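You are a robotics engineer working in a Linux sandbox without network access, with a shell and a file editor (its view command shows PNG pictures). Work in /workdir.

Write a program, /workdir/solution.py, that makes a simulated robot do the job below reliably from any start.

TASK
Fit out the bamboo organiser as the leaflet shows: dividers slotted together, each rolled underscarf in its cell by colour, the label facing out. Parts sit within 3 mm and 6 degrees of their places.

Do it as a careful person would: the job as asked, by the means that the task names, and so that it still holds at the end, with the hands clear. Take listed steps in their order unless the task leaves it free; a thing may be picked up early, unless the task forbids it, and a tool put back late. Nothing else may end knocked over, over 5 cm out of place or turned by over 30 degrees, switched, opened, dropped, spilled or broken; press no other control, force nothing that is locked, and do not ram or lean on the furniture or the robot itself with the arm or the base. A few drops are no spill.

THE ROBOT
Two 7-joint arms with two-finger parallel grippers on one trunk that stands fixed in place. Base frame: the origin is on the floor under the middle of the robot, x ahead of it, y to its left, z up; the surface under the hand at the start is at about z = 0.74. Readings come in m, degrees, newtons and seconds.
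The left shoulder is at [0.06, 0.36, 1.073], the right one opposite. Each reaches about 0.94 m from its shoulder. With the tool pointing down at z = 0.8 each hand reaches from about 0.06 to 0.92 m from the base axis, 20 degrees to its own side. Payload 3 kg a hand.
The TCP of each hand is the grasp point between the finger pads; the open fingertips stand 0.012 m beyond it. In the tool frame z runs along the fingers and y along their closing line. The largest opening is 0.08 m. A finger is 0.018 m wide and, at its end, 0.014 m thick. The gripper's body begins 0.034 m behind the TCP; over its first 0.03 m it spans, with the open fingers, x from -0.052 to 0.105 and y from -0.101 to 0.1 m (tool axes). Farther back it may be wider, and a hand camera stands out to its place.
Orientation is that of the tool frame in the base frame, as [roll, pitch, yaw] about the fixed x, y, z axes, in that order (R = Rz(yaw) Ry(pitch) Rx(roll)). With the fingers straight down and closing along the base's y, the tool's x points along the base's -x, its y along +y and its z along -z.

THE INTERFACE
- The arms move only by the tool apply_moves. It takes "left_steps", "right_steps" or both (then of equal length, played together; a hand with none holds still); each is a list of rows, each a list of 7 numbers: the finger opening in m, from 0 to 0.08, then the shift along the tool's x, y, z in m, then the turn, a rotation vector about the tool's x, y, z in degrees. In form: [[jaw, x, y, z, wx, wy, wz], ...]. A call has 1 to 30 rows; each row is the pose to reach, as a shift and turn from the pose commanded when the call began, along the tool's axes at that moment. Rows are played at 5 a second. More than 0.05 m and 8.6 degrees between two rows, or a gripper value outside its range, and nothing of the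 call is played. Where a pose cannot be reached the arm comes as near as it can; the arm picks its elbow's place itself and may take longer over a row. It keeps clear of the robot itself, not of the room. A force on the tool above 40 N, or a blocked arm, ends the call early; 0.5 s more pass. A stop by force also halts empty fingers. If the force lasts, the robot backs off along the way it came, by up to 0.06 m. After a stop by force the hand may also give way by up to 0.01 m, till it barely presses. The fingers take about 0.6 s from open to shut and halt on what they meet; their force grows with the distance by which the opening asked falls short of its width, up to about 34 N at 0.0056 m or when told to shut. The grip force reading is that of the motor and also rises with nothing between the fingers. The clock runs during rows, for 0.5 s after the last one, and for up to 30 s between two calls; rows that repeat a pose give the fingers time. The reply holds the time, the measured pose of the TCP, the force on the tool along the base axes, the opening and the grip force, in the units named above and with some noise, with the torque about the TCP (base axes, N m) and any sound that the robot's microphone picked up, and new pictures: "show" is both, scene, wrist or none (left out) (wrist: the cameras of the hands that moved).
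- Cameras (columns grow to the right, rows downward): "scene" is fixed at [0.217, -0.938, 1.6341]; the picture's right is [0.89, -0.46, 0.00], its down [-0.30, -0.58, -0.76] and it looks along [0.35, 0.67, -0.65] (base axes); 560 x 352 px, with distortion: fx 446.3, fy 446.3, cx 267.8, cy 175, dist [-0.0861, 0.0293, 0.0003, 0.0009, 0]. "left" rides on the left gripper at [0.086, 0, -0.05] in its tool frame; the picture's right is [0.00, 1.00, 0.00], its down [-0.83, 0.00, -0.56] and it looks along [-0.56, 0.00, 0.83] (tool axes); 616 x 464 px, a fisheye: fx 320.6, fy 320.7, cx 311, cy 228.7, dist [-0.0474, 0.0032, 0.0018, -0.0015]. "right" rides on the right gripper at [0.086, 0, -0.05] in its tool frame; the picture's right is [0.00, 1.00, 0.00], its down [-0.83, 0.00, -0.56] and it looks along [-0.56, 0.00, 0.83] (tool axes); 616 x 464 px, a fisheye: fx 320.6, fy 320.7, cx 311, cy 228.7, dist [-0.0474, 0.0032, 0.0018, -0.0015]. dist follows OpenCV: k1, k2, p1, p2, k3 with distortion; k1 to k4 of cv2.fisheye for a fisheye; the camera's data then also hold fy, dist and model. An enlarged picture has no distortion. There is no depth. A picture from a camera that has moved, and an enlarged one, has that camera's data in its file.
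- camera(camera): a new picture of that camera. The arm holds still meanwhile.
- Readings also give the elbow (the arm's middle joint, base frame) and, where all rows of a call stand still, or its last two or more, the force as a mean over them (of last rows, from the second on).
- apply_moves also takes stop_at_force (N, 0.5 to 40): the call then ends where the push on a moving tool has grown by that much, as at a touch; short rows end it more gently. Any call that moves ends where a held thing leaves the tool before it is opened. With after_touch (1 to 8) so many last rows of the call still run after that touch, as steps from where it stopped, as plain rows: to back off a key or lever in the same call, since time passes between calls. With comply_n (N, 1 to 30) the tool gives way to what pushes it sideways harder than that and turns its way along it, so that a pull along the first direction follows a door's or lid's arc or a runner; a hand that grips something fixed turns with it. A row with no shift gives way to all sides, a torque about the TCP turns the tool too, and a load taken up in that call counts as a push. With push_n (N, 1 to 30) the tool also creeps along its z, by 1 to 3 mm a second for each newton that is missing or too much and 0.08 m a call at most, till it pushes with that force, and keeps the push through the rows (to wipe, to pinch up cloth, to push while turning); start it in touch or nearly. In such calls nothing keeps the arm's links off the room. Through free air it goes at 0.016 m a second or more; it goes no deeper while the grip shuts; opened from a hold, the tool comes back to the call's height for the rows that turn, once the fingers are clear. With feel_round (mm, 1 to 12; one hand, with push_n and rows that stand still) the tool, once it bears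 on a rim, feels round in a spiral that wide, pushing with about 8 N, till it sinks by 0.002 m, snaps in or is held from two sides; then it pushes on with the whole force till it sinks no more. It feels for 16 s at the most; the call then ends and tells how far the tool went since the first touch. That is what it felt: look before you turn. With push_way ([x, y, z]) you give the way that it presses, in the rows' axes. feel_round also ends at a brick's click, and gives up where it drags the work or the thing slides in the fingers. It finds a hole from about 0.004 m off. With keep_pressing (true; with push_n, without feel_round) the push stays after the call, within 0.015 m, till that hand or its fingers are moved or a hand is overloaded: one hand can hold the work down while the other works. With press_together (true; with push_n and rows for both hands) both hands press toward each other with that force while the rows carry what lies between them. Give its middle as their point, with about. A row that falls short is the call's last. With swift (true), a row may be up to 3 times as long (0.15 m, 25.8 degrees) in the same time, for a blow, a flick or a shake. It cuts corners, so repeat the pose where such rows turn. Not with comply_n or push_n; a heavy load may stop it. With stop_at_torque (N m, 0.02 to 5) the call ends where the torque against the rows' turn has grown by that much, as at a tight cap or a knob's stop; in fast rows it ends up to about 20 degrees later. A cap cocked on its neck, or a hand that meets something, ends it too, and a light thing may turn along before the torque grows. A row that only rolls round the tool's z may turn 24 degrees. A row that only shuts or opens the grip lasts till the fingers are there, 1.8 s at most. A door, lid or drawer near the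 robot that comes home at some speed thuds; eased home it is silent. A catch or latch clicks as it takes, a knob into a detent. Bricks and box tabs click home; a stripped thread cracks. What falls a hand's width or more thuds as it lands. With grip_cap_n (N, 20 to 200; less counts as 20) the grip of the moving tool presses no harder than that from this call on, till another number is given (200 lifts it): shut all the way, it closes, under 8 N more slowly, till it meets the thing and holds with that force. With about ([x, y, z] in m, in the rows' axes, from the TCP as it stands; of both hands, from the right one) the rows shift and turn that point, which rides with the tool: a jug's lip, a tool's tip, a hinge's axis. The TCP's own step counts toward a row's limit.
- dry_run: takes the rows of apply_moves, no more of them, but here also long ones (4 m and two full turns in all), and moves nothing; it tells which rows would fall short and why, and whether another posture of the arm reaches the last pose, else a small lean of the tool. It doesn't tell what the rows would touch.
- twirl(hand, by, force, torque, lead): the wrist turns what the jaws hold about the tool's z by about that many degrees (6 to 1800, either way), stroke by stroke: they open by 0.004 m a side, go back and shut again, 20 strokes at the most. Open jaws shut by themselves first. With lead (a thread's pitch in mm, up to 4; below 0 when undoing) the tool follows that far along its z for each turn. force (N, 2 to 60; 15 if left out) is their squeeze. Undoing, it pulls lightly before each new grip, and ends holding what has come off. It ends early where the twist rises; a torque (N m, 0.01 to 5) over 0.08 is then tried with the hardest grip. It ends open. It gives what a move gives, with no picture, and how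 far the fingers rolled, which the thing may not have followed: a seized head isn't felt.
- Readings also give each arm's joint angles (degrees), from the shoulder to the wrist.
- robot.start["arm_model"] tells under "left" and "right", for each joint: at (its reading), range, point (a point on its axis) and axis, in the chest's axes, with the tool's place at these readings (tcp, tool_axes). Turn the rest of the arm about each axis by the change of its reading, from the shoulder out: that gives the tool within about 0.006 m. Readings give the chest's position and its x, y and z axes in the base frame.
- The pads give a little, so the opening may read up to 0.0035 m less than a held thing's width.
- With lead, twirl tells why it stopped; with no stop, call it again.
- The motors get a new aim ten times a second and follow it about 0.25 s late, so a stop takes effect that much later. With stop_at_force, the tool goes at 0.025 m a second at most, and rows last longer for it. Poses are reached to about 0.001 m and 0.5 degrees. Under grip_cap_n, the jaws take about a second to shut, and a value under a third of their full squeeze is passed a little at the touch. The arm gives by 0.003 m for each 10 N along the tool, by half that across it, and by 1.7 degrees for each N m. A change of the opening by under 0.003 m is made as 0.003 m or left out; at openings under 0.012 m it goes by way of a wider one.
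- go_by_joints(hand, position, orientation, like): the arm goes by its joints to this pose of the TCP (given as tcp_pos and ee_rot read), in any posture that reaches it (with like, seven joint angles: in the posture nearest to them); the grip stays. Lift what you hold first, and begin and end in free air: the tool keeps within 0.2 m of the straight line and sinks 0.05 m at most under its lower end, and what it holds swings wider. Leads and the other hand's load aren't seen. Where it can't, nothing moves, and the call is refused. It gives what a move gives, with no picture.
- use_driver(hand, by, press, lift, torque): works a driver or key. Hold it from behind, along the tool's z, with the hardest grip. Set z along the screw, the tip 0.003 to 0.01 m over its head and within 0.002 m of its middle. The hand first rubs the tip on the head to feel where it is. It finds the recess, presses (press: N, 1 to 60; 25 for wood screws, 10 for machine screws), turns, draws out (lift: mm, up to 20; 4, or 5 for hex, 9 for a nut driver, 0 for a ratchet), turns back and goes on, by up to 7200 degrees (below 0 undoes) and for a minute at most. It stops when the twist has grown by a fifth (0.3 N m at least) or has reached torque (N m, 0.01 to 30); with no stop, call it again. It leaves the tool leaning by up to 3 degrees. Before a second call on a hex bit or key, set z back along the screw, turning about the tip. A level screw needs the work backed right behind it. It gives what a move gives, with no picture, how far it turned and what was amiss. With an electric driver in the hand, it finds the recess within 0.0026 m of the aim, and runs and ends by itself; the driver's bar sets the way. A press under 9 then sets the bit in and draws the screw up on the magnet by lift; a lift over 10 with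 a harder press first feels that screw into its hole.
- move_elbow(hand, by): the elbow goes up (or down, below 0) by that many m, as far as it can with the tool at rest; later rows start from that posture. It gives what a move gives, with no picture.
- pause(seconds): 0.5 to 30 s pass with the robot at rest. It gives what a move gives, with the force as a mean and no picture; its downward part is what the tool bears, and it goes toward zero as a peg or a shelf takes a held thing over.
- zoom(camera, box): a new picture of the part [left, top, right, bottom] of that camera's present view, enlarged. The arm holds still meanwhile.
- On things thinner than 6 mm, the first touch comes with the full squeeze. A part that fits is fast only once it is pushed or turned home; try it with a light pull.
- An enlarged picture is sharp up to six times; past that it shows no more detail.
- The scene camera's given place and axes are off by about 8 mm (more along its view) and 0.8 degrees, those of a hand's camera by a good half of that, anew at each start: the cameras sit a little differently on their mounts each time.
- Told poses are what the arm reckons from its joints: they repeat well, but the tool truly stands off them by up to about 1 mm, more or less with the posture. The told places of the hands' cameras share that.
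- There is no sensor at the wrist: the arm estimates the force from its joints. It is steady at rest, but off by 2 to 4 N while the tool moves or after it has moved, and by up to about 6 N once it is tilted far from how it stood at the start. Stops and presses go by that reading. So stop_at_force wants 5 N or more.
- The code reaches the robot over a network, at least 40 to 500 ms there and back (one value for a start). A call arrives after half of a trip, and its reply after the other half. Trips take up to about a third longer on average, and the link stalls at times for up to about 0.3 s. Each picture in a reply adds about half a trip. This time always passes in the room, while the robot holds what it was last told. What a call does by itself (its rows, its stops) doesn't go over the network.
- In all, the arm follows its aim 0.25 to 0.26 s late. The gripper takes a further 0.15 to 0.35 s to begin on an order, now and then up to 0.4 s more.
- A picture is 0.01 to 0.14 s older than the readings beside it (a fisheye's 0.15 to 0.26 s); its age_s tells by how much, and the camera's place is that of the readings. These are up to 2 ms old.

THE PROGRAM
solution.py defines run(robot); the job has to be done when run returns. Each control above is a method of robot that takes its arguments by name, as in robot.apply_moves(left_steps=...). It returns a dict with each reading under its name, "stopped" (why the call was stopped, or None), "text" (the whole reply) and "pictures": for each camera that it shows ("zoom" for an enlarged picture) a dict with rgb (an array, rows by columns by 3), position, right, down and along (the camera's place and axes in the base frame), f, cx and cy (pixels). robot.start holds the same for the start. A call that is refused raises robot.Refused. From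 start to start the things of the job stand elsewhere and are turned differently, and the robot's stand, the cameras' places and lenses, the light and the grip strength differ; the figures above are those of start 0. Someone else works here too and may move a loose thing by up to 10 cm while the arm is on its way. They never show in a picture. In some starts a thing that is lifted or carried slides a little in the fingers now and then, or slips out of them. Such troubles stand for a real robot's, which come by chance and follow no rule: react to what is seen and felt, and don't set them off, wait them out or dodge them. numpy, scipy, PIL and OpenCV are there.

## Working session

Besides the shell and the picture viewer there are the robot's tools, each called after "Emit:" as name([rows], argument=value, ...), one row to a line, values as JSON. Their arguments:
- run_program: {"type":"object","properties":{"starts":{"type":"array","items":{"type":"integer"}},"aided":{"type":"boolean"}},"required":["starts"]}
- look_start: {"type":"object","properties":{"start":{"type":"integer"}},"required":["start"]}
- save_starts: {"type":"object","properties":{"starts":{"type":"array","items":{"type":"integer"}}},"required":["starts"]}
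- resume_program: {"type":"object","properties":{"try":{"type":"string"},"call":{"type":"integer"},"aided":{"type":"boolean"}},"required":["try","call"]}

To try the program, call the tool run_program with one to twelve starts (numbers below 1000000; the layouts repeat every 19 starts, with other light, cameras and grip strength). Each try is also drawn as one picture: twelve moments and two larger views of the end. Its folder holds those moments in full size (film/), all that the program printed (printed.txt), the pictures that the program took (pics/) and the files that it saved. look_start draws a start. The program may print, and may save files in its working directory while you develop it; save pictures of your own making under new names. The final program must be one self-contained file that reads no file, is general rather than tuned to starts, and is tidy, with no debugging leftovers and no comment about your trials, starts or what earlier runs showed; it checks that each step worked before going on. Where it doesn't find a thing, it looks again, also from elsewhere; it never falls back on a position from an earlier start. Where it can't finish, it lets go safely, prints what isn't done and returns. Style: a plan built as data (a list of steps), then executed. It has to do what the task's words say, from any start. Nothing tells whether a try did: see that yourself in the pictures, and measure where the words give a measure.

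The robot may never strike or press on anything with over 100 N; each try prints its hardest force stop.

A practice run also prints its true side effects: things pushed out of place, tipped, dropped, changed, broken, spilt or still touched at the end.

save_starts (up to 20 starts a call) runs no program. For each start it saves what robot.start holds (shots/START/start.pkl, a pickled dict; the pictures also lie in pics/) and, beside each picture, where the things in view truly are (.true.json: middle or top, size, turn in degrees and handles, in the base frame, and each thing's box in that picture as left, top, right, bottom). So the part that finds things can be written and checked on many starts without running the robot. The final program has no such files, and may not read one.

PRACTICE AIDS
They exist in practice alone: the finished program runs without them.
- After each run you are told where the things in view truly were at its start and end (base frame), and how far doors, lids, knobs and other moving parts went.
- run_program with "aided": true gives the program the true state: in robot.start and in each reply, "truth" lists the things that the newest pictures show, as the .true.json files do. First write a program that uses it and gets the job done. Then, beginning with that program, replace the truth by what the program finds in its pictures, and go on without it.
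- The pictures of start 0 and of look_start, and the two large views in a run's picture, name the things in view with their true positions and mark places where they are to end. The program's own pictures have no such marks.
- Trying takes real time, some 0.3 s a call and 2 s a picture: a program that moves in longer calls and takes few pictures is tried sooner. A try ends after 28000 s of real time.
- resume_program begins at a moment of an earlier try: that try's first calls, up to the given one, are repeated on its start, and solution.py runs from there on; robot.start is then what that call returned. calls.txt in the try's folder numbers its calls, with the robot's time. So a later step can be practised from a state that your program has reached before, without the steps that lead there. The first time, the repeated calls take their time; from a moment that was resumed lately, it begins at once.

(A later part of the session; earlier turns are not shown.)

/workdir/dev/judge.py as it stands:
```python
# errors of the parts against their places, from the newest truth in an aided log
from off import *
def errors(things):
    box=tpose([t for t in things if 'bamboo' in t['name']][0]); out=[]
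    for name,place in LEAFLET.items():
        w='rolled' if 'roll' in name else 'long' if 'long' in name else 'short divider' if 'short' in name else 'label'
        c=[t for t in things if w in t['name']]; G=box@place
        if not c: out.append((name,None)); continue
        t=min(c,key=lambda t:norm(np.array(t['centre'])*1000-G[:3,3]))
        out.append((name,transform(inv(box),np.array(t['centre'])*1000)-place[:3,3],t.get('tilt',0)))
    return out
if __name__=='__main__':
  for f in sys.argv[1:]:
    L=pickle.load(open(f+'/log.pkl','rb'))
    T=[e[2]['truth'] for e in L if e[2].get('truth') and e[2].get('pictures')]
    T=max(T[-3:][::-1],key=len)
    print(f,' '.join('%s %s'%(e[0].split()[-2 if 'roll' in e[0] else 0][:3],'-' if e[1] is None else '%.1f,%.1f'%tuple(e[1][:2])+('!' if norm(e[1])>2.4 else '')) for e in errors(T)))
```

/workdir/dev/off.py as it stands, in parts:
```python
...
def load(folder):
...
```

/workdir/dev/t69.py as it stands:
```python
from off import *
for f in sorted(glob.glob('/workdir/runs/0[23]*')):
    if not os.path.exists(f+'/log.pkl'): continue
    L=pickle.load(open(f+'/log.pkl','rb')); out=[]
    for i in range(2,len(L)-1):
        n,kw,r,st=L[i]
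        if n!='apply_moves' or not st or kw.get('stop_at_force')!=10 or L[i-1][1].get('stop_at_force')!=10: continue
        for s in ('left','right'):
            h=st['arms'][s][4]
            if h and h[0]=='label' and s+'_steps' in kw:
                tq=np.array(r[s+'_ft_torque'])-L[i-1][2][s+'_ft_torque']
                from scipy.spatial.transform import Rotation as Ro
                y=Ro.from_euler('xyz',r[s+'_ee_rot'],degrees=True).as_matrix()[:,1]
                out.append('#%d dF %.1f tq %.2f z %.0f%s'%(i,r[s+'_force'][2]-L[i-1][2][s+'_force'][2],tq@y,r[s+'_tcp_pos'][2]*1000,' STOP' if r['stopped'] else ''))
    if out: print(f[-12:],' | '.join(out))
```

Emit:
run_program(starts=[116,117,118,119,120,121,122,123,124,125,126,127], aided=true)

```text
start 116: the program ran to its end; ended at 586 s after 274 calls; force stops 0; side effects: none; picture: runs/041_start116/film.png
truly, at the start (base frame, m): bamboo organiser middle [0.71, 0.11, 0.765], turned -41.0 degrees; long divider middle [0.724, 0.464, 0.765], turned -8.0 degrees; short divider middle [0.713, 0.388, 0.765], turned -8.0 degrees; long divider middle [0.719, 0.426, 0.765], turned -8.0 degrees; short divider middle [0.708, 0.351, 0.765], turned -8.0 degrees; label card middle [0.703, 0.313, 0.768], turned -8.0 degrees; rolled underscarf middle [0.709, -0.186, 0.774], turned 77.0 degrees; rolled underscarf middle [0.846, -0.275, 0.774], turned 139.0 degrees; rolled underscarf middle [0.509, 0.012, 0.774], turned -163.0 degrees; rolled underscarf middle [0.79, -0.085, 0.774], turned -116.0 degrees; rolled underscarf middle [0.594, -0.228, 0.774], turned 140.0 degrees; rolled underscarf middle [0.662, -0.111, 0.774], turned 64.0 degrees; rolled underscarf middle [0.468, -0.086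, 0.774], turned 60.0 degrees; rolled underscarf middle [0.683, -0.284, 0.774], turned -69.0 degrees; rolled underscarf middle [0.81, -0.179, 0.774], turned 82.0 degrees; short arm middle [0.624, -0.365, 0.754], turned 0.0 degrees
truly, at the end (base frame, m): bamboo organiser middle [0.712, 0.108, 0.765], turned -41.0 degrees; long divider middle [0.696, 0.089, 0.768], turned -41.0 degrees; short divider middle [0.69, 0.131, 0.768], turned 49.0 degrees; long divider middle [0.732, 0.131, 0.768], turned -41.0 degrees; short divider middle [0.738, 0.089, 0.768], turned 49.0 degrees; label card middle [0.655, 0.042, 0.775], turned -42.0 degrees; rolled underscarf middle [0.629, 0.11, 0.782], turned 96.0 degrees; rolled underscarf middle [0.676, 0.069, 0.782], turned 138.0 degrees; rolled underscarf middle [0.724, 0.026, 0.782], turned -135.0 degrees; rolled underscarf middle [0.666, 0.153, 0.782], turned -97.0 degrees; rolled underscarf middle [0.713, 0.11, 0.782], turned 138.0 degrees; rolled underscarf middle [0.761, 0.068, 0.782], turned 112.0 degrees; rolled underscarf middle [0.702, 0.193, 0.782], turned 99.0 degrees; rolled underscarf middle [0.75, 0.152, 0.782], turned 2.0 degrees; rolled underscarf middle [0.798, 0.107, 0.782], turned 130.0 degrees
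#274 All parts are seen to sit in their places.
#274 cpu 24 real 364

start 117: the program ran to its end; ended at 517 s after 250 calls; force stops 0; side effects: none; picture: runs/041_start117/film.png
truly, at the start (base frame, m): bamboo organiser middle [0.665, 0.054, 0.765], turned -14.0 degrees; long divider middle [0.681, 0.4, 0.765], turned 20.0 degrees; short divider middle [0.708, 0.329, 0.765], turned 20.0 degrees; long divider middle [0.694, 0.365, 0.765], turned 20.0 degrees; short divider middle [0.721, 0.293, 0.765], turned 20.0 degrees; label card middle [0.734, 0.258, 0.768], turned 20.0 degrees; rolled underscarf middle [0.684, -0.252, 0.774], turned 77.0 degrees; rolled underscarf middle [0.764, -0.357, 0.774], turned 82.0 degrees; rolled underscarf middle [0.565, -0.164, 0.774], turned 165.0 degrees; rolled underscarf middle [0.8, -0.136, 0.774], turned -132.0 degrees; rolled underscarf middle [0.569, -0.347, 0.774], turned 73.0 degrees; rolled underscarf middle [0.656, -0.127, 0.774], turned 2.0 degrees; rolled underscarf middle [0.569, -0.241, 0.774], turned -19.0 degrees; rolled underscarf middle [0.659, -0.348, 0.774], turned 1.0 degrees; rolled underscarf middle [0.796, -0.231, 0.774], turned 110.0 degrees; short arm middle [0.624, -0.415, 0.754], turned 0.0 degrees
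truly, at the end (base frame, m): bamboo organiser middle [0.664, 0.052, 0.765], turned -14.0 degrees; long divider middle [0.658, 0.028, 0.768], turned -14.0 degrees; short divider middle [0.634, 0.063, 0.768], turned -104.0 degrees; long divider middle [0.672, 0.081, 0.768], turned -14.0 degrees; short divider middle [0.696, 0.047, 0.768], turned -104.0 degrees; label card middle [0.643, -0.033, 0.775], turned -14.0 degrees; rolled underscarf middle [0.59, 0.016, 0.782], turned 143.0 degrees; rolled underscarf middle [0.651, 0.0, 0.782], turned 118.0 degrees; rolled underscarf middle [0.713, -0.015, 0.782], turned -179.0 degrees; rolled underscarf middle [0.603, 0.069, 0.782], turned -96.0 degrees; rolled underscarf middle [0.665, 0.055, 0.782], turned 109.0 degrees; rolled underscarf middle [0.726, 0.039, 0.782], turned 18.0 degrees; rolled underscarf middle [0.615, 0.123, 0.782], turned -33.0 degrees; rolled underscarf middle [0.677, 0.107, 0.782], turned 16.0 degrees; rolled underscarf middle [0.74, 0.093, 0.782], turned 177.0 degrees
#250 All parts are seen to sit in their places.
#250 cpu 20 real 326

start 118: the program ran to its end; ended at 661 s after 291 calls; force stops 0; side effects: none; picture: runs/041_start118/film.png
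truly, at the start (base frame, m): bamboo organiser middle [0.707, 0.126, 0.765], turned -76.0 degrees; long divider middle [0.661, 0.429, 0.765], turned -22.0 degrees; short divider middle [0.632, 0.359, 0.765], turned -22.0 degrees; long divider middle [0.647, 0.394, 0.765], turned -22.0 degrees; short divider middle [0.618, 0.324, 0.765], turned -22.0 degrees; label card middle [0.603, 0.289, 0.768], turned -22.0 degrees; rolled underscarf middle [0.631, -0.13, 0.774], turned -92.0 degrees; rolled underscarf middle [0.825, -0.272, 0.774], turned 155.0 degrees; rolled underscarf middle [0.466, -0.021, 0.774], turned 97.0 degrees; rolled underscarf middle [0.787, -0.064, 0.774], turned -155.0 degrees; rolled underscarf middle [0.638, -0.295, 0.774], turned -114.0 degrees; rolled underscarf middle [0.63, -0.045, 0.774], turned -132.0 degrees; rolled underscarf middle [0.5, -0.141, 0.774], turned 128.0 degrees; rolled underscarf middle [0.722, -0.252, 0.774], turned 85.0 degrees; rolled underscarf middle [0.78, -0.137, 0.774], turned 91.0 degrees; divider rack middle [0.632, 0.359, 0.748], turned -112.0 degrees
truly, at the end (base frame, m): bamboo organiser middle [0.711, 0.123, 0.765], turned -76.0 degrees; long divider middle [0.686, 0.117, 0.768], turned -76.0 degrees; short divider middle [0.705, 0.155, 0.768], turned 14.0 degrees; long divider middle [0.74, 0.13, 0.768], turned -76.0 degrees; short divider middle [0.721, 0.092, 0.768], turned 14.0 degrees; label card middle [0.626, 0.101, 0.775], turned -76.0 degrees; rolled underscarf middle [0.644, 0.172, 0.782], turned -48.0 degrees; rolled underscarf middle [0.659, 0.109, 0.782], turned -156.0 degrees; rolled underscarf middle [0.675, 0.049, 0.782], turned 111.0 degrees; rolled underscarf middle [0.698, 0.185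, 0.782], turned -61.0 degrees; rolled underscarf middle [0.713, 0.123, 0.782], turned -71.0 degrees; rolled underscarf middle [0.728, 0.061, 0.782], turned -78.0 degrees; rolled underscarf middle [0.751, 0.199, 0.782], turned 138.0 degrees; rolled underscarf middle [0.766, 0.137, 0.782], turned 131.0 degrees; rolled underscarf middle [0.782, 0.075, 0.782], turned 102.0 degrees
#104 fit the green roll: the green roll is no longer between the fingers
#157 fit the black roll: the black roll is not where it was
#291 All parts are seen to sit in their places.
#291 cpu 35 real 427

start 119: the program ran to its end; ended at 621 s after 278 calls; force stops 0; side effects: none; picture: runs/041_start119/film.png
truly, at the start (base frame, m): bamboo organiser middle [0.714, 0.072, 0.765], turned -24.0 degrees; long divider middle [0.725, 0.385, 0.765], turned -12.0 degrees; short divider middle [0.709, 0.311, 0.765], turned -12.0 degrees; long divider middle [0.717, 0.348, 0.765], turned -12.0 degrees; short divider middle [0.701, 0.274, 0.765], turned -12.0 degrees; label card middle [0.692, 0.237, 0.768], turned -12.0 degrees; rolled underscarf middle [0.587, -0.245, 0.774], turned 91.0 degrees; rolled underscarf middle [0.844, -0.278, 0.774], turned 155.0 degrees; rolled underscarf middle [0.412, -0.015, 0.774], turned 32.0 degrees; rolled underscarf middle [0.798, -0.103, 0.774], turned -111.0 degrees; rolled underscarf middle [0.568, -0.342, 0.774], turned -134.0 degrees; rolled underscarf middle [0.655, -0.137, 0.774], turned -50.0 degrees; rolled underscarf middle [0.508, -0.16, 0.774], turned -33.0 degrees; rolled underscarf middle [0.715, -0.29, 0.774], turned 27.0 degrees; rolled underscarf middle [0.753, -0.182, 0.774], turned 141.0 degrees; short arm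 middle [0.574, -0.415, 0.754], turned 0.0 degrees
truly, at the end (base frame, m): bamboo organiser middle [0.717, 0.066, 0.765], turned -24.0 degrees; long divider middle [0.707, 0.044, 0.768], turned -24.0 degrees; short divider middle [0.689, 0.082, 0.768], turned -115.0 degrees; long divider middle [0.73, 0.094, 0.768], turned -24.0 degrees; short divider middle [0.747, 0.055, 0.768], turned -114.0 degrees; label card middle [0.682, -0.013, 0.775], turned -24.0 degrees; rolled underscarf middle [0.636, 0.045, 0.782], turned 137.0 degrees; rolled underscarf middle [0.695, 0.02, 0.782], turned 177.0 degrees; rolled underscarf middle [0.754, -0.007, 0.782], turned 18.0 degrees; rolled underscarf middle [0.66, 0.094, 0.782], turned -32.0 degrees; rolled underscarf middle [0.718, 0.068, 0.782], turned -138.0 degrees; rolled underscarf middle [0.776, 0.041, 0.782], turned 56.0 degrees; rolled underscarf middle [0.683, 0.146, 0.782], turned -8.0 degrees; rolled underscarf middle [0.742, 0.118, 0.782], turned -167.0 degrees; rolled underscarf middle [0.799, 0.092, 0.782], turned -169.0 degrees
#278 All parts are seen to sit in their places.
#278 cpu 22 real 384

start 120: the program ran to its end; ended at 523 s after 249 calls; force stops 0; side effects: none; picture: runs/041_start120/film.png
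truly, at the start (base frame, m): bamboo organiser middle [0.709, 0.055, 0.765], turned 150.0 degrees; long divider middle [0.698, 0.411, 0.765], turned 8.0 degrees; short divider middle [0.708, 0.336, 0.765], turned 8.0 degrees; long divider middle [0.703, 0.374, 0.765], turned 8.0 degrees; short divider middle [0.714, 0.298, 0.765], turned 8.0 degrees; label card middle [0.719, 0.261, 0.768], turned 8.0 degrees; rolled underscarf middle [0.682, -0.215, 0.774], turned 91.0 degrees; rolled underscarf middle [0.829, -0.301, 0.774], turned -105.0 degrees; rolled underscarf middle [0.502, -0.12, 0.774], turned -92.0 degrees; rolled underscarf middle [0.776, -0.123, 0.774], turned 24.0 degrees; rolled underscarf middle [0.492, -0.225, 0.774], turned -97.0 degrees; rolled underscarf middle [0.63, -0.123, 0.774], turned -74.0 degrees; rolled underscarf middle [0.582, -0.211, 0.774], turned 20.0 degrees; rolled underscarf middle [0.605, -0.296, 0.774], turned -119.0 degrees; rolled underscarf middle [0.808, -0.197, 0.774], turned -1.0 degrees; short arm middle [0.574, -0.415, 0.754], turned 0.0 degrees
truly, at the end (base frame, m): bamboo organiser middle [0.711, 0.052, 0.765], turned 150.0 degrees; long divider middle [0.723, 0.073, 0.768], turned -30.0 degrees; short divider middle [0.737, 0.033, 0.768], turned -120.0 degrees; long divider middle [0.696, 0.025, 0.768], turned -30.0 degrees; short divider middle [0.682, 0.065, 0.768], turned -120.0 degrees; label card middle [0.755, 0.127, 0.775], turned 151.0 degrees; rolled underscarf middle [0.793, 0.065, 0.782], turned -70.0 degrees; rolled underscarf middle [0.736, 0.097, 0.782], turned -85.0 degrees; rolled underscarf middle [0.681, 0.128, 0.782], turned -22.0 degrees; rolled underscarf middle [0.765, 0.017, 0.782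], turned -46.0 degrees; rolled underscarf middle [0.71, 0.049, 0.782], turned -17.0 degrees; rolled underscarf middle [0.654, 0.081, 0.782], turned -83.0 degrees; rolled underscarf middle [0.737, -0.031, 0.782], turned -10.0 degrees; rolled underscarf middle [0.682, 0.001, 0.782], turned -119.0 degrees; rolled underscarf middle [0.626, 0.033, 0.782], turned 48.0 degrees
#249 All parts are seen to sit in their places.
#249 cpu 20 real 322

start 121: the program ran to its end; ended at 542 s after 264 calls; force stops 0; side effects: none; picture: runs/041_start121/film.png
truly, at the start (base frame, m): bamboo organiser middle [0.613, 0.15, 0.765], turned 81.0 degrees; long divider middle [0.503, 0.502, 0.765], turned -8.0 degrees; short divider middle [0.492, 0.426, 0.765], turned -8.0 degrees; long divider middle [0.498, 0.464, 0.765], turned -8.0 degrees; short divider middle [0.487, 0.389, 0.765], turned -8.0 degrees; label card middle [0.482, 0.351, 0.768], turned -8.0 degrees; rolled underscarf middle [0.584, -0.163, 0.774], turned 72.0 degrees; rolled underscarf middle [0.722, -0.26, 0.774], turned 3.0 degrees; rolled underscarf middle [0.44, -0.004, 0.774], turned -169.0 degrees; rolled underscarf middle [0.786, -0.036, 0.774], turned -118.0 degrees; rolled underscarf middle [0.505, -0.22, 0.774], turned -113.0 degrees; rolled underscarf middle [0.631, -0.069, 0.774], turned 176.0 degrees; rolled underscarf middle [0.462, -0.127, 0.774], turned -90.0 degrees; rolled underscarf middle [0.604, -0.276, 0.774], turned 176.0 degrees; rolled underscarf middle [0.769, -0.149, 0.774], turned -136.0 degrees; short arm middle [0.524, -0.315, 0.754], turned 0.0 degrees
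truly, at the end (base frame, m): bamboo organiser middle [0.614, 0.147, 0.765], turned 81.0 degrees; long divider middle [0.639, 0.143, 0.768], turned -99.0 degrees; short divider middle [0.606, 0.115, 0.768], turned -9.0 degrees; long divider middle [0.584, 0.151, 0.768], turned -99.0 degrees; short divider middle [0.616, 0.178, 0.768], turned -9.0 degrees; label card middle [0.7, 0.133, 0.775], turned 82.0 degrees; rolled underscarf middle [0.656, 0.074, 0.782], turned 83.0 degrees; rolled underscarf middle [0.666, 0.138, 0.782], turned 24.0 degrees; rolled underscarf middle [0.676, 0.201, 0.782], turned 152.0 degrees; rolled underscarf middle [0.601, 0.084, 0.782], turned -117.0 degrees; rolled underscarf middle [0.611, 0.147, 0.782], turned -102.0 degrees; rolled underscarf middle [0.621, 0.21, 0.782], turned -102.0 degrees; rolled underscarf middle [0.547, 0.092, 0.782], turned -119.0 degrees; rolled underscarf middle [0.557, 0.155, 0.782], turned -133.0 degrees; rolled underscarf middle [0.568, 0.219, 0.782], turned -105.0 degrees; short arm middle [0.524, -0.359, 0.754], turned 0.0 degrees
#14 survey the table: the table's edges are not to be seen
#264 All parts are seen to sit in their places.
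#264 cpu 21 real 371

start 122: the program ran to its end; ended at 594 s after 259 calls; force stops 0; side effects: none; picture: runs/041_start122/film.png
truly, at the start (base frame, m): bamboo organiser middle [0.713, 0.158, 0.765], turned -86.0 degrees; long divider middle [0.733, 0.459, 0.765], turned -35.0 degrees; short divider middle [0.689, 0.396, 0.765], turned -35.0 degrees; long divider middle [0.711, 0.428, 0.765], turned -35.0 degrees; short divider middle [0.668, 0.365, 0.765], turned -35.0 degrees; label card middle [0.646, 0.334, 0.768], turned -35.0 degrees; rolled underscarf middle [0.59, -0.088, 0.774], turned 146.0 degrees; rolled underscarf middle [0.767, -0.195, 0.774], turned 105.0 degrees; rolled underscarf middle [0.548, 0.101, 0.774], turned 87.0 degrees; rolled underscarf middle [0.786, -0.026, 0.774], turned -147.0 degrees; rolled underscarf middle [0.392, -0.19, 0.774], turned -102.0 degrees; rolled underscarf middle [0.708, -0.005, 0.774], turned -23.0 degrees; rolled underscarf middle [0.394, -0.04, 0.774], turned -139.0 degrees; rolled underscarf middle [0.683, -0.246, 0.774], turned -162.0 degrees; rolled underscarf middle [0.678, -0.124, 0.774], turned 36.0 degrees; divider rack middle [0.689, 0.396, 0.748], turned -125.0 degrees
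truly, at the end (base frame, m): bamboo organiser middle [0.717, 0.154, 0.765], turned -85.0 degrees; long divider middle [0.692, 0.152, 0.768], turned -85.0 degrees; short divider middle [0.716, 0.186, 0.768], turned 5.0 degrees; long divider middle [0.747, 0.156, 0.768], turned -85.0 degrees; short divider middle [0.721, 0.122, 0.768], turned 5.0 degrees; label card middle [0.629, 0.146, 0.775], turned -85.0 degrees; rolled underscarf middle [0.659, 0.213, 0.782], turned -179.0 degrees; rolled underscarf middle [0.664, 0.148, 0.782], turned 139.0 degrees; rolled underscarf middle [0.669, 0.086, 0.782], turned 62.0 degrees; rolled underscarf middle [0.713, 0.218, 0.782], turned -112.0 degrees; rolled underscarf middle [0.719, 0.154, 0.782], turned -78.0 degrees; rolled underscarf middle [0.724, 0.091, 0.782], turned 21.0 degrees; rolled underscarf middle [0.768, 0.222, 0.782], turned -94.0 degrees; rolled underscarf middle [0.775, 0.159, 0.782], turned -118.0 degrees; rolled underscarf middle [0.778, 0.096, 0.782], turned 40.0 degrees; short arm middle [0.574, -0.359, 0.754], turned 0.0 degrees
#259 All parts are seen to sit in their places.
#259 cpu 23 real 374

start 123: the program ran to its end; ended at 695 s after 234 calls; force stops 0; side effects: none; picture: runs/041_start123/film.png
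truly, at the start (base frame, m): bamboo organiser middle [0.632, 0.031, 0.765], turned -101.0 degrees; long divider middle [0.646, 0.328, 0.765], turned -26.0 degrees; short divider middle [0.613, 0.26, 0.765], turned -26.0 degrees; long divider middle [0.63, 0.294, 0.765], turned -26.0 degrees; short divider middle [0.597, 0.225, 0.765], turned -26.0 degrees; label card middle [0.58, 0.191, 0.768], turned -26.0 degrees; rolled underscarf middle [0.716, -0.231, 0.774], turned -10.0 degrees; rolled underscarf middle [0.905, -0.236, 0.774], turned 125.0 degrees; rolled underscarf middle [0.579, -0.142, 0.774], turned -167.0 degrees; rolled underscarf middle [0.751, -0.147, 0.774], turned -56.0 degrees; rolled underscarf middle [0.553, -0.349, 0.774], turned -26.0 degrees; rolled underscarf middle [0.654, -0.152, 0.774], turned -26.0 degrees; rolled underscarf middle [0.464, -0.109, 0.774], turned -147.0 degrees; rolled underscarf middle [0.591, -0.237, 0.774], turned -95.0 degrees; rolled underscarf middle [0.816, -0.234, 0.774], turned 47.0 degrees; divider rack middle [0.613, 0.26, 0.748], turned -116.0 degrees
truly, at the end (base frame, m): bamboo organiser middle [0.632, 0.031, 0.765], turned -101.0 degrees; long divider middle [0.667, 0.327, 0.765], turned -21.0 degrees; short divider middle [0.641, 0.24, 0.759], turned -21.0 degrees; long divider middle [0.662, 0.024, 0.768], turned 79.0 degrees; short divider middle [0.626, 0.222, 0.765], turned -21.0 degrees; label card middle [0.606, 0.193, 0.767], turned -21.0 degrees; rolled underscarf middle [0.716, -0.231, 0.774], turned -10.0 degrees; rolled underscarf middle [0.905, -0.236, 0.774], turned 125.0 degrees; rolled underscarf middle [0.579, -0.142, 0.774], turned -167.0 degrees; rolled underscarf middle [0.751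, -0.147, 0.774], turned -56.0 degrees; rolled underscarf middle [0.553, -0.349, 0.774], turned -26.0 degrees; rolled underscarf middle [0.654, -0.152, 0.774], turned -26.0 degrees; rolled underscarf middle [0.464, -0.109, 0.774], turned -147.0 degrees; rolled underscarf middle [0.591, -0.237, 0.774], turned -95.0 degrees; rolled underscarf middle [0.816, -0.234, 0.774], turned 47.0 degrees
#38 fit the second long divider: the second long divider is no longer between the fingers
#100 fit the first long divider: the first long divider is not where it was
#131 fit the first long divider: the fingers did not get hold of the first long divider
#158 fit the first long divider: the first long divider is not where it was
#189 fit the first long divider: the fingers did not get hold of the first long divider
#220 fit the first long divider: the fingers did not get hold of the first long divider
#231 fit the first long divider: the first long divider is not where it was
#234 Not done: fit the first long divider; fit the second short divider; fit the first short divider; fit the green roll; fit the blue roll; fit the black roll; fit the pink roll; fit the red roll; fit the purple roll; fit the white roll; fit the tan roll; fit the brown roll; fit the label; inspect the organiser; clear the hands
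#234 cpu 142 real 484

start 124: the program ran to its end; ended at 637 s after 263 calls; force stops 0; side effects: none; picture: runs/041_start124/film.png
truly, at the start (base frame, m): bamboo organiser middle [0.736, 0.074, 0.765], turned -19.0 degrees; long divider middle [0.725, 0.406, 0.765], turned 26.0 degrees; short divider middle [0.758, 0.337, 0.765], turned 26.0 degrees; long divider middle [0.742, 0.372, 0.765], turned 26.0 degrees; short divider middle [0.775, 0.303, 0.765], turned 26.0 degrees; label card middle [0.792, 0.269, 0.768], turned 26.0 degrees; rolled underscarf middle [0.698, -0.212, 0.774], turned 60.0 degrees; rolled underscarf middle [0.885, -0.321, 0.774], turned -91.0 degrees; rolled underscarf middle [0.563, -0.079, 0.774], turned -180.0 degrees; rolled underscarf middle [0.834, -0.124, 0.774], turned -3.0 degrees; rolled underscarf middle [0.497, -0.226, 0.774], turned 135.0 degrees; rolled underscarf middle [0.673, -0.137, 0.774], turned 169.0 degrees; rolled underscarf middle [0.604, -0.182, 0.774], turned 102.0 degrees; rolled underscarf middle [0.762, -0.299, 0.774], turned 91.0 degrees; rolled underscarf middle [0.778, -0.21, 0.774], turned 14.0 degrees; short arm middle [0.624, -0.415, 0.754], turned 0.0 degrees
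truly, at the end (base frame, m): bamboo organiser middle [0.737, 0.071, 0.765], turned -19.0 degrees; long divider middle [0.729, 0.048, 0.768], turned -19.0 degrees; short divider middle [0.708, 0.085, 0.768], turned -110.0 degrees; long divider middle [0.747, 0.1, 0.768], turned -19.0 degrees; short divider middle [0.768, 0.064, 0.768], turned -109.0 degrees; label card middle [0.707, -0.011, 0.775], turned -19.0 degrees; rolled underscarf middle [0.659, 0.043, 0.782], turned 111.0 degrees; rolled underscarf middle [0.719, 0.023, 0.782], turned -61.0 degrees; rolled underscarf middle [0.78, 0.001, 0.782], turned -179.0 degrees; rolled underscarf middle [0.677, 0.096, 0.782], turned 17.0 degrees; rolled underscarf middle [0.737, 0.074, 0.782], turned 76.0 degrees; rolled underscarf middle [0.798, 0.053, 0.782], turned 170.0 degrees; rolled underscarf middle [0.694, 0.147, 0.782], turned 92.0 degrees; rolled underscarf middle [0.755, 0.126, 0.782], turned 51.0 degrees; rolled underscarf middle [0.817, 0.105, 0.782], turned 74.0 degrees
#263 All parts are seen to sit in their places.
#263 cpu 22 real 382

start 125: the program ran to its end; ended at 539 s after 252 calls; force stops 0; side effects: none; picture: runs/041_start125/film.png
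truly, at the start (base frame, m): bamboo organiser middle [0.554, 0.056, 0.765], turned 108.0 degrees; long divider middle [0.578, 0.401, 0.765], turned 19.0 degrees; short divider middle [0.602, 0.329, 0.765], turned 19.0 degrees; long divider middle [0.59, 0.365, 0.765], turned 19.0 degrees; short divider middle [0.615, 0.293, 0.765], turned 19.0 degrees; label card middle [0.627, 0.257, 0.768], turned 19.0 degrees; rolled underscarf middle [0.618, -0.218, 0.774], turned 88.0 degrees; rolled underscarf middle [0.855, -0.203, 0.774], turned -110.0 degrees; rolled underscarf middle [0.506, -0.122, 0.774], turned -169.0 degrees; rolled underscarf middle [0.706, -0.134, 0.774], turned -33.0 degrees; rolled underscarf middle [0.498, -0.315, 0.774], turned 49.0 degrees; rolled underscarf middle [0.608, -0.13, 0.774], turned -8.0 degrees; rolled underscarf middle [0.46, -0.212, 0.774], turned 18.0 degrees; rolled underscarf middle [0.69, -0.359, 0.774], turned -116.0 degrees; rolled underscarf middle [0.708, -0.26, 0.774], turned 13.0 degrees; divider rack middle [0.602, 0.329, 0.748], turned -71.0 degrees
truly, at the end (base frame, m): bamboo organiser middle [0.554, 0.054, 0.765], turned 108.0 degrees; long divider middle [0.578, 0.062, 0.768], turned -73.0 degrees; short divider middle [0.562, 0.022, 0.768], turned 18.0 degrees; long divider middle [0.526, 0.045, 0.768], turned -73.0 degrees; short divider middle [0.542, 0.084, 0.768], turned 18.0 degrees; label card middle [0.637, 0.08, 0.775], turned 108.0 degrees; rolled underscarf middle [0.623, 0.008, 0.782], turned 115.0 degrees; rolled underscarf middle [0.604, 0.07, 0.782], turned -92.0 degrees; rolled underscarf middle [0.584, 0.131, 0.782], turned -125.0 degrees; rolled underscarf middle [0.57, -0.007, 0.782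], turned -15.0 degrees; rolled underscarf middle [0.551, 0.052, 0.782], turned 97.0 degrees; rolled underscarf middle [0.533, 0.114, 0.782], turned -71.0 degrees; rolled underscarf middle [0.518, -0.025, 0.782], turned 26.0 degrees; rolled underscarf middle [0.499, 0.036, 0.782], turned -79.0 degrees; rolled underscarf middle [0.48, 0.098, 0.782], turned 61.0 degrees; short arm middle [0.524, -0.415, 0.754], turned 0.0 degrees
#252 All parts are seen to sit in their places.
#252 cpu 21 real 375

start 126: the program ran to its end; ended at 589 s after 250 calls; force stops 0; side effects: none; picture: runs/041_start126/film.png
truly, at the start (base frame, m): bamboo organiser middle [0.659, 0.074, 0.765], turned 170.0 degrees; long divider middle [0.609, 0.387, 0.765], turned 14.0 degrees; short divider middle [0.628, 0.313, 0.765], turned 14.0 degrees; long divider middle [0.618, 0.35, 0.765], turned 14.0 degrees; short divider middle [0.637, 0.276, 0.765], turned 14.0 degrees; label card middle [0.646, 0.24, 0.768], turned 14.0 degrees; rolled underscarf middle [0.587, -0.238, 0.774], turned 83.0 degrees; rolled underscarf middle [0.878, -0.209, 0.774], turned 0.0 degrees; rolled underscarf middle [0.567, -0.111, 0.774], turned 80.0 degrees; rolled underscarf middle [0.78, -0.098, 0.774], turned -161.0 degrees; rolled underscarf middle [0.47, -0.33, 0.774], turned 27.0 degrees; rolled underscarf middle [0.658, -0.148, 0.774], turned -35.0 degrees; rolled underscarf middle [0.384, -0.141, 0.774], turned 177.0 degrees; rolled underscarf middle [0.682, -0.334, 0.774], turned 29.0 degrees; rolled underscarf middle [0.663, -0.251, 0.774], turned 96.0 degrees; short arm middle [0.574, -0.415, 0.754], turned 0.0 degrees
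truly, at the end (base frame, m): bamboo organiser middle [0.66, 0.07, 0.765], turned 170.0 degrees; long divider middle [0.665, 0.094, 0.768], turned -10.0 degrees; short divider middle [0.691, 0.061, 0.768], turned -100.0 degrees; long divider middle [0.655, 0.04, 0.768], turned -10.0 degrees; short divider middle [0.628, 0.073, 0.768], turned -101.0 degrees; label card middle [0.676, 0.155, 0.775], turned 170.0 degrees; rolled underscarf middle [0.731, 0.109, 0.782], turned 92.0 degrees; rolled underscarf middle [0.668, 0.121, 0.782], turned 20.0 degrees; rolled underscarf middle [0.607, 0.133, 0.782], turned 80.0 degrees; rolled underscarf middle [0.722, 0.055, 0.782], turned -81.0 degrees; rolled underscarf middle [0.659, 0.067, 0.782], turned 66.0 degrees; rolled underscarf middle [0.597, 0.077, 0.782], turned -6.0 degrees; rolled underscarf middle [0.713, 0.001, 0.782], turned -153.0 degrees; rolled underscarf middle [0.649, 0.013, 0.782], turned 99.0 degrees; rolled underscarf middle [0.587, 0.024, 0.782], turned 105.0 degrees
#250 All parts are seen to sit in their places.
#250 cpu 20 real 367

start 127: the program ran to its end; ended at 582 s after 262 calls; force stops 0; side effects: none; picture: runs/041_start127/film.png
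truly, at the start (base frame, m): bamboo organiser middle [0.672, 0.064, 0.765], turned 82.0 degrees; long divider middle [0.745, 0.406, 0.765], turned 17.0 degrees; short divider middle [0.767, 0.333, 0.765], turned 17.0 degrees; long divider middle [0.756, 0.369, 0.765], turned 17.0 degrees; short divider middle [0.778, 0.296, 0.765], turned 17.0 degrees; label card middle [0.789, 0.26, 0.768], turned 17.0 degrees; rolled underscarf middle [0.709, -0.189, 0.774], turned 80.0 degrees; rolled underscarf middle [0.796, -0.317, 0.774], turned 36.0 degrees; rolled underscarf middle [0.493, -0.16, 0.774], turned -65.0 degrees; rolled underscarf middle [0.714, -0.118, 0.774], turned -9.0 degrees; rolled underscarf middle [0.593, -0.324, 0.774], turned -21.0 degrees; rolled underscarf middle [0.6, -0.14, 0.774], turned 101.0 degrees; rolled underscarf middle [0.618, -0.217, 0.774], turned 20.0 degrees; rolled underscarf middle [0.711, -0.334, 0.774], turned 62.0 degrees; rolled underscarf middle [0.783, -0.193, 0.774], turned 64.0 degrees; divider rack middle [0.767, 0.333, 0.748], turned -73.0 degrees
truly, at the end (base frame, m): bamboo organiser middle [0.673, 0.06, 0.765], turned 82.0 degrees; long divider middle [0.697, 0.056, 0.768], turned -98.0 degrees; short divider middle [0.665, 0.029, 0.768], turned -8.0 degrees; long divider middle [0.643, 0.064, 0.768], turned -98.0 degrees; short divider middle [0.674, 0.092, 0.768], turned -8.0 degrees; label card middle [0.759, 0.047, 0.775], turned 81.0 degrees; rolled underscarf middle [0.714, -0.011, 0.782], turned 111.0 degrees; rolled underscarf middle [0.723, 0.053, 0.782], turned 48.0 degrees; rolled underscarf middle [0.734, 0.116, 0.782], turned 16.0 degrees; rolled underscarf middle [0.661, -0.003, 0.782], turned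 -38.0 degrees; rolled underscarf middle [0.669, 0.06, 0.782], turned 10.0 degrees; rolled underscarf middle [0.679, 0.124, 0.782], turned 103.0 degrees; rolled underscarf middle [0.606, 0.005, 0.782], turned 60.0 degrees; rolled underscarf middle [0.615, 0.069, 0.782], turned 103.0 degrees; rolled underscarf middle [0.625, 0.131, 0.782], turned 95.0 degrees
#102 fit the green roll: the green roll is not where it was
#262 All parts are seen to sit in their places.
#262 cpu 26 real 374
```

```bash
cd /workdir/dev; python judge.py ../runs/041_* | grep '!' | cut -c1-260; python t61.py $(ls -d ../runs/041_* | grep -v 123) | grep -E "inhand|  final"; python t69.py | tail -11 | cut -c1-150; grep -v check ../runs/041_start123/notes.txt | cut -c1-250 | head -30; cat shots.py
```

```text
../runs/041_start116 sec 0.0,-0.0 fir 0.4,-0.3 sec 0.1,-0.3 fir 0.3,-0.1 gre 0.7,-0.4 blu -0.2,0.1 bla 1.6,-2.3! pin -0.2,0.8 red -0.6,-0.8 pur -0.8,-1.0 whi 0.0,-0.9 tan -1.6,-1.1 bro -1.1,-2.0 lab 0.3,0.1
../runs/041_start122 sec 0.6,-0.4 fir -0.2,-0.6 sec 0.2,-1.8 fir 0.0,-1.2 gre 0.7,-1.3 blu 0.1,0.2 bla -0.9,-2.3! pin -0.1,-1.4 red 0.2,-1.0 pur -0.6,-1.5 whi 0.2,-0.6 tan 1.4,-1.3 bro -0.4,-1.7 lab 0.3,-1.1
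../runs/041_start123 sec 1.1,0.3 fir 1.1,55.3! sec -218.3,-45.3! fir -154.3,-45.3! gre 216.0,92.8! blu 175.4,-1.5! bla 111.4,-1.5! pin 243.9,-22.0! red 179.9,-22.0! pur 115.9,-22.0! whi 243.9,33.0! tan 179.9,33.0! bro 115.9,33.0! lab -154.1,30.9!
    inhand 99 box frame mean [-0.1  -0.21] sd [0.71 0.75]  hand frame mean [-0.55 -0.14] sd [0.67 0.59] p95 1.8
     final 99 box frame mean [-0.04 -0.29] sd [0.72 0.79]  hand frame mean [-0.47 -0.07] sd [0.77 0.63] p95 1.89
/029_start95 #42 dF -0.3 tq -0.53 z 814
/030_start94 #185 dF 0.0 tq -0.03 z 816
/031_start96 #213 dF -1.4 tq 0.18 z 814
/031_start99 #215 dF -0.3 tq -0.09 z 814
036_start102 #225 dF 1.1 tq 0.06 z 814
036_start105 #253 dF 0.2 tq 0.20 z 813
036_start111 #239 dF 0.8 tq 0.00 z 813 | #249 dF 0.6 tq -0.03 z 814 | #259 dF 0.8 tq -0.03 z 814 | #269 dF 2.4 tq 0.09 z 814 | #279 dF 9.1 tq 0.09 z 8
037_start111 #9 dF 0.5 tq -0.10 z 814
038_start111 #9 dF 7.0 tq 0.25 z 818 | #18 dF 0.3 tq -0.21 z 813
#47 cand 0.15
#55 cand (0.066, [664.0, 214.0, 765.0, 154.0, 9.0, -61.0]) 0.13
#55 found second long divider [664.2 213.8 765.2 154.3   8.6 -61.3] True
#71 cand (0.151, [676.0, 233.0, 767.0, -17.0, -8.0, 80.0]) 0.26
#71 found second long divider [675.9 233.  767.5 -16.5  -7.5  80. ] True
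#109 lean first long divider [(0.13, [2.5, -1.3, 15.0, 0.9, -0.0, 0.8]), (0.17, [1.3, 1.7, 14.9, 1.5, -0.2, -8.0]), (0.13, [2.0, -1.5, 14.9, 0.9, 0.1, 6.8]), (0.19, [1.3, 3.9, 14.4, 1.2, -0.3, -16.3]), (0.11, [-1.5, -3.4, 14.5, -0.1, -0.0, 14.8])]
#109 cand 0.18
#117 cand 0.14
#125 cand (0.088, [666.0, 334.0, 768.0, -17.0, 0.0, 32.0]) 0.18
#125 found first long divider [665.5 333.8 768.4 -17.3  -0.   32.2] True
#140 cand 0.18
#148 cand 0.14
#156 cand (0.093, [667.0, 334.0, 768.0, -17.0, 0.0, 32.0]) 0.18
#156 found first long divider [666.7 333.9 768.5 -17.1  -0.   32.2] True
#167 cand 0.17
#175 cand 0.14
#183 cand (0.094, [667.0, 334.0, 769.0, -17.0, -0.0, 30.0]) 0.17
#183 found first long divider [666.8 333.6 768.5 -17.1  -0.   30.4] True
#198 cand 0.16
#206 cand 0.13
#214 cand (0.094, [669.0, 334.0, 768.0, 161.0, -0.0, -30.0]) 0.17
#214 found first long divider [668.9 334.4 768.2 160.8  -0.  -30. ] True
#229 cand (0.086, [671.0, 335.0, 765.0, -21.0, -0.0, 29.0]) 0.15
#229 found first long divider [671.4 335.4 764.6 -20.7  -0.   28.8] True
from off import *
f='/workdir/runs/'+sys.argv[1]; ims=[]
for i in pics(f):
    if int(sys.argv[2])<=i<=int(sys.argv[3]):
        job,v=at(f,i); ims.append(draw(v,[],1,150/np.percentile(v.rgb,95)))
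        if len(ims)==1:
            for t in v.truth:
                if len(sys.argv)>4 and sys.argv[4] in t['name']: print(t['name'],t['centre'],t['yaw'],t['tilt'])
mont(ims,min(len(ims),2 if len(ims)==4 else 3))
```

View /workdir/runs/041_start123/film.png

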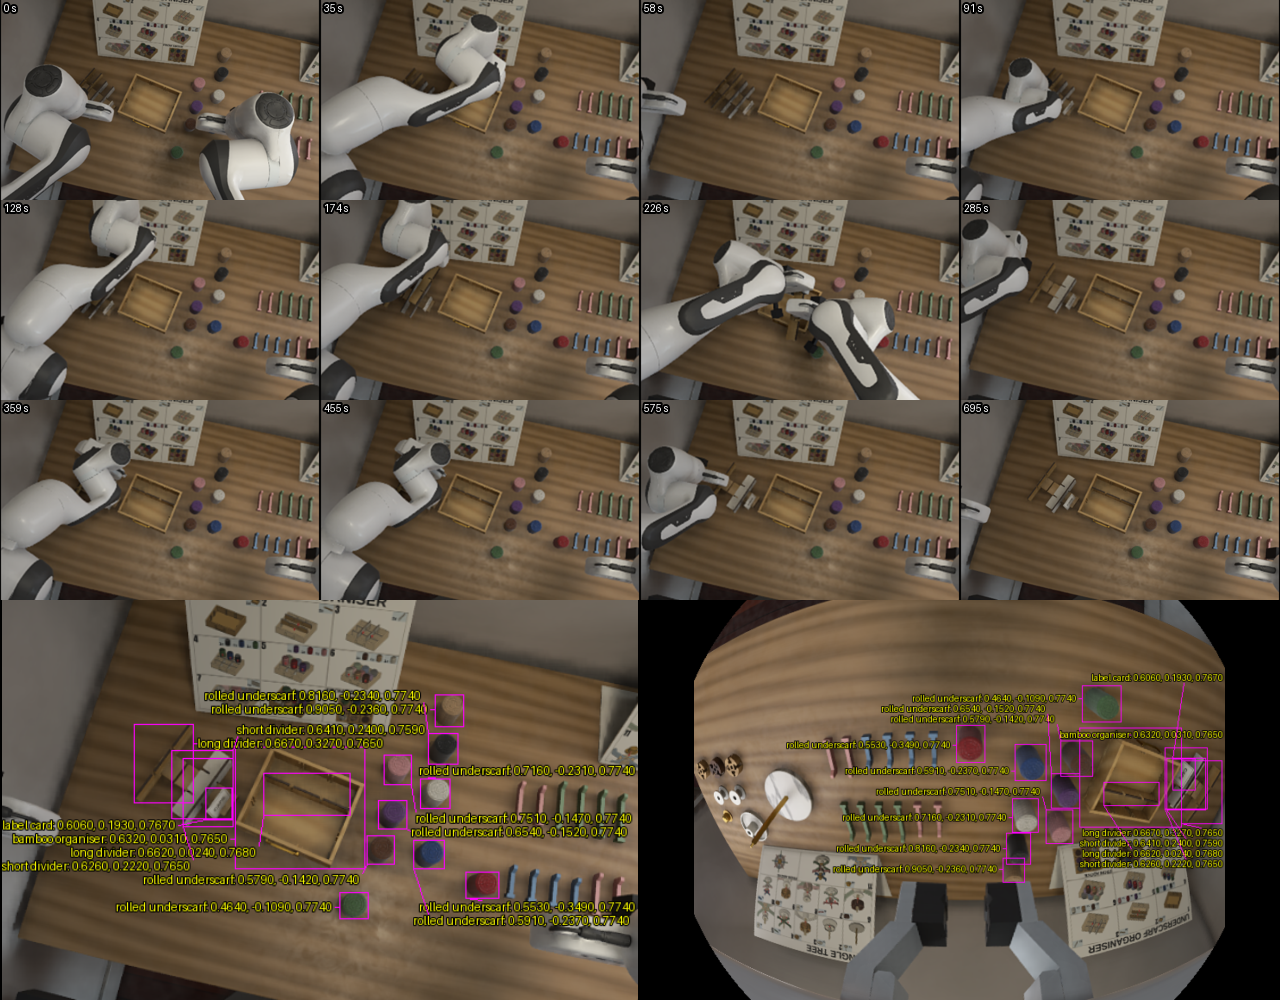

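```bash
cd /workdir/dev; python - <<'EOF'
import pickle,numpy as np
L=pickle.load(open('/workdir/runs/041_start123/log.pkl','rb')); last=None
for i,(n,kw,r,st) in enumerate(L[:135]):
    if r.get('pictures') and i>30:
        t=[(x['name'][:5],[round(c*1000) for c in x['centre']],x['yaw'],x.get('tilt')) for x in r['truth'] if any(w in x['name'] for w in('divider','label'))]
        if t!=last: print(i,t)
        last=t
    if r.get('stopped'): print(i,r['stopped'][:80],r['left_tcp_pos'],r['left_force'])
EOF
python trace.py 041_start123 56 78 | cut -c1-170; python shots.py 041_start123 101 109
```

```text
31 [('long ', [646, 328, 765], -26.0, 0), ('short', [613, 260, 765], -26.0, 0), ('long ', [630, 294, 765], -26.0, 0), ('short', [597, 225, 765], -26.0, 0), ('label', [580, 191, 768], -26.0, 0), ('divid', [613, 260, 748], -116.0, 0)]
38 stopped in row 8 (left hand): the held thing left the tool; the commanded pose i [0.6442, 0.1512, 0.8673] [-2.0, 1.0, -0.8]
41 [('long ', [646, 328, 765], -26.0, 0), ('short', [614, 260, 765], -25.0, 1), ('long ', [664, 214, 763], -25.0, 63), ('short', [596, 224, 765], -26.0, 6), ('label', [580, 191, 768], -26.0, 0), ('divid', [613, 260, 748], -116.0, 0)]
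53 [('long ', [646, 328, 765], -26.0, 0), ('short', [614, 260, 765], -25.0, 1), ('long ', [664, 214, 763], -25.0, 63), ('short', [596, 224, 765], -26.0, 6), ('label', [580, 191, 768], -26.0, 0)]
55 [('long ', [646, 328, 765], -26.0, 0), ('short', [614, 260, 765], -25.0, 1), ('long ', [664, 214, 763], -25.0, 63), ('short', [596, 224, 765], -26.0, 6), ('label', [580, 191, 768], -26.0, 0), ('divid', [613, 260, 748], -116.0, 0)]
61 stopped in row 27 (left hand): the force on the tool changed by as much as was a [0.7092, 0.169, 0.7779] [-0.7, -0.6, 0.3]
62 stopped in row 13 (left hand): the force on the tool changed by as much as was a [0.7302, 0.2049, 0.768] [0.4, -1.1, 1.5]
65 [('long ', [639, 343, 765], -17.0, 0), ('short', [617, 272, 767], -15.0, 7), ('long ', [675, 233, 767], -16.0, 84), ('short', [605, 231, 767], -17.0, 10), ('label', [595, 196, 768], -17.0, 0), ('divid', [617, 270, 748], -106.0, 0)]
80 [('long ', [662, 325, 765], -17.0, 0), ('short', [638, 235, 761], -17.0, 83), ('long ', [560, -5, 994], 2.0, 49), ('short', [626, 215, 765], -17.0, 6), ('label', [608, 186, 768], -17.0, 10), ('divid', [640, 252, 748], -107.0, 0)]
87 [('long ', [662, 325, 765], -17.0, 0), ('short', [638, 235, 761], -17.0, 83), ('long ', [662, 26, 852], 79.0, 1), ('short', [626, 215, 765], -17.0, 6), ('label', [608, 186, 768], -17.0, 10), ('divid', [640, 252, 748], -107.0, 0)]
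92 stopped in row 12 (right hand): the force on the tool changed by as much as was  [0.4383, 0.3595, 1.1779] [-0.8, 0.3, -1.8]
95 [('long ', [662, 325, 765], -17.0, 0), ('short', [638, 235, 761], -17.0, 83), ('long ', [662, 24, 768], 79.0, 0), ('short', [626, 215, 765], -17.0, 6), ('label', [608, 186, 768], -17.0, 10), ('divid', [640, 252, 748], -107.0, 0)]
134 [('long ', [664, 325, 765], -17.0, 0), ('short', [639, 235, 761], -18.0, 86), ('long ', [662, 24, 768], 79.0, 0), ('short', [627, 215, 768], -18.0, 9), ('label', [607, 188, 767], -18.0, 15), ('divid', [640, 253, 748], -108.0, 0)]
56 l  1  hand [782. 148. 928. -16.  12.  -0.] F[-1.7  0.5 -0.9] w0.0
57 l  4  hand [708. 170. 908. -25.  -0.  -7.] F[-0.4 -0.2 -0.6] w0.0
58 l  0  hand [708. 169. 908. -25.  -0.  -7.] F[-0.4  1.5 -1.5] w0.0
59 l  2  hand [710. 170. 850. -26.   0.  -7.] F[-1.3  0.1 -1.4] w0.0
60 l  1  hand [709. 170. 850. -26.   0.  -7.] F[-1.1 -0.1 -1.6] w0.0
61 l 30G hand [709. 169. 778. -25.   0.  -7.] F[-0.7 -0.6  0.3] w0.0 STOP row 27): the force on t
62 l 20G hand [730. 205. 768. -25.   0.  -7.] F[ 0.4 -1.1  1.5] w0.0 STOP row 13): the force on t
63 l 12  hand [730. 205. 859. -25.   0.  -7.] F[-0.8 -0.1 -0.4] w0.0
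64 l  5  hand [712. 224. 929. -12. -14.  -0.] F[-1.   1.4 -0.9] w0.0
65 l  1  hand [712. 224. 929. -12. -14.  -0.] F[-0.8  1.6 -1.2] w0.0
66 l 13  hand [667. 211. 930.  68.   6.   0.] F[-2.8 -0.3  0.1] w0.0
67 l  1  hand [667. 211. 930.  68.   6.  -0.] F[-2.3 -0.2 -0.2] w0.0
68 l 21  hand [675. 253. 931. -92.   6.   0.] F[-1.1  0.5  0.3] w0.0
69 l  1  hand [675. 253. 931. -92.   6.   0.] F[-1.3  0.9  0.2] w0.0
70 l 12  hand [636. 240. 929. -12.  12.   0.] F[-0.2 -1.3 -1.2] w0.0
71 l  1  hand [636. 239. 929. -12.  12.  -0.] F[ 0.9 -1.  -1.4] w0.0
72 l  5  hand [744. 225. 821. -17.  -8. -10.] F[-1.9  0.4 -1.2] w56.0
73 l  1  hand [744. 225. 821. -17.  -7. -10.] F[-0.5 -0.4  0.1] w56.0
74 l 11G hand [736. 218. 775. -17.  -7. -10.] F[-1.8  0.6 -1.9] w56.0
75 l 11G hand [734. 218. 765. -17.  -8. -10.] F[-1.5  0.2 -1.4] w56.0
76 l  1  hand [734. 218. 766. -17.  -8. -10.] F[-1.5  0.1 -0.8] w39.0
77 l  7  part [-207.     0.6  109.1   84.3   -7.4   80. ] inhand [-59.6   0.   -6.5   0.3] F[ 0.1  0.  -3.6] w39.0
78 l 12  part [ 50.5 -64.9 253.6 101.6   0.1  45.7] inhand [-59.6   0.   -6.5   0.3] F[-1.7  0.8 -2.3] w39.0
```

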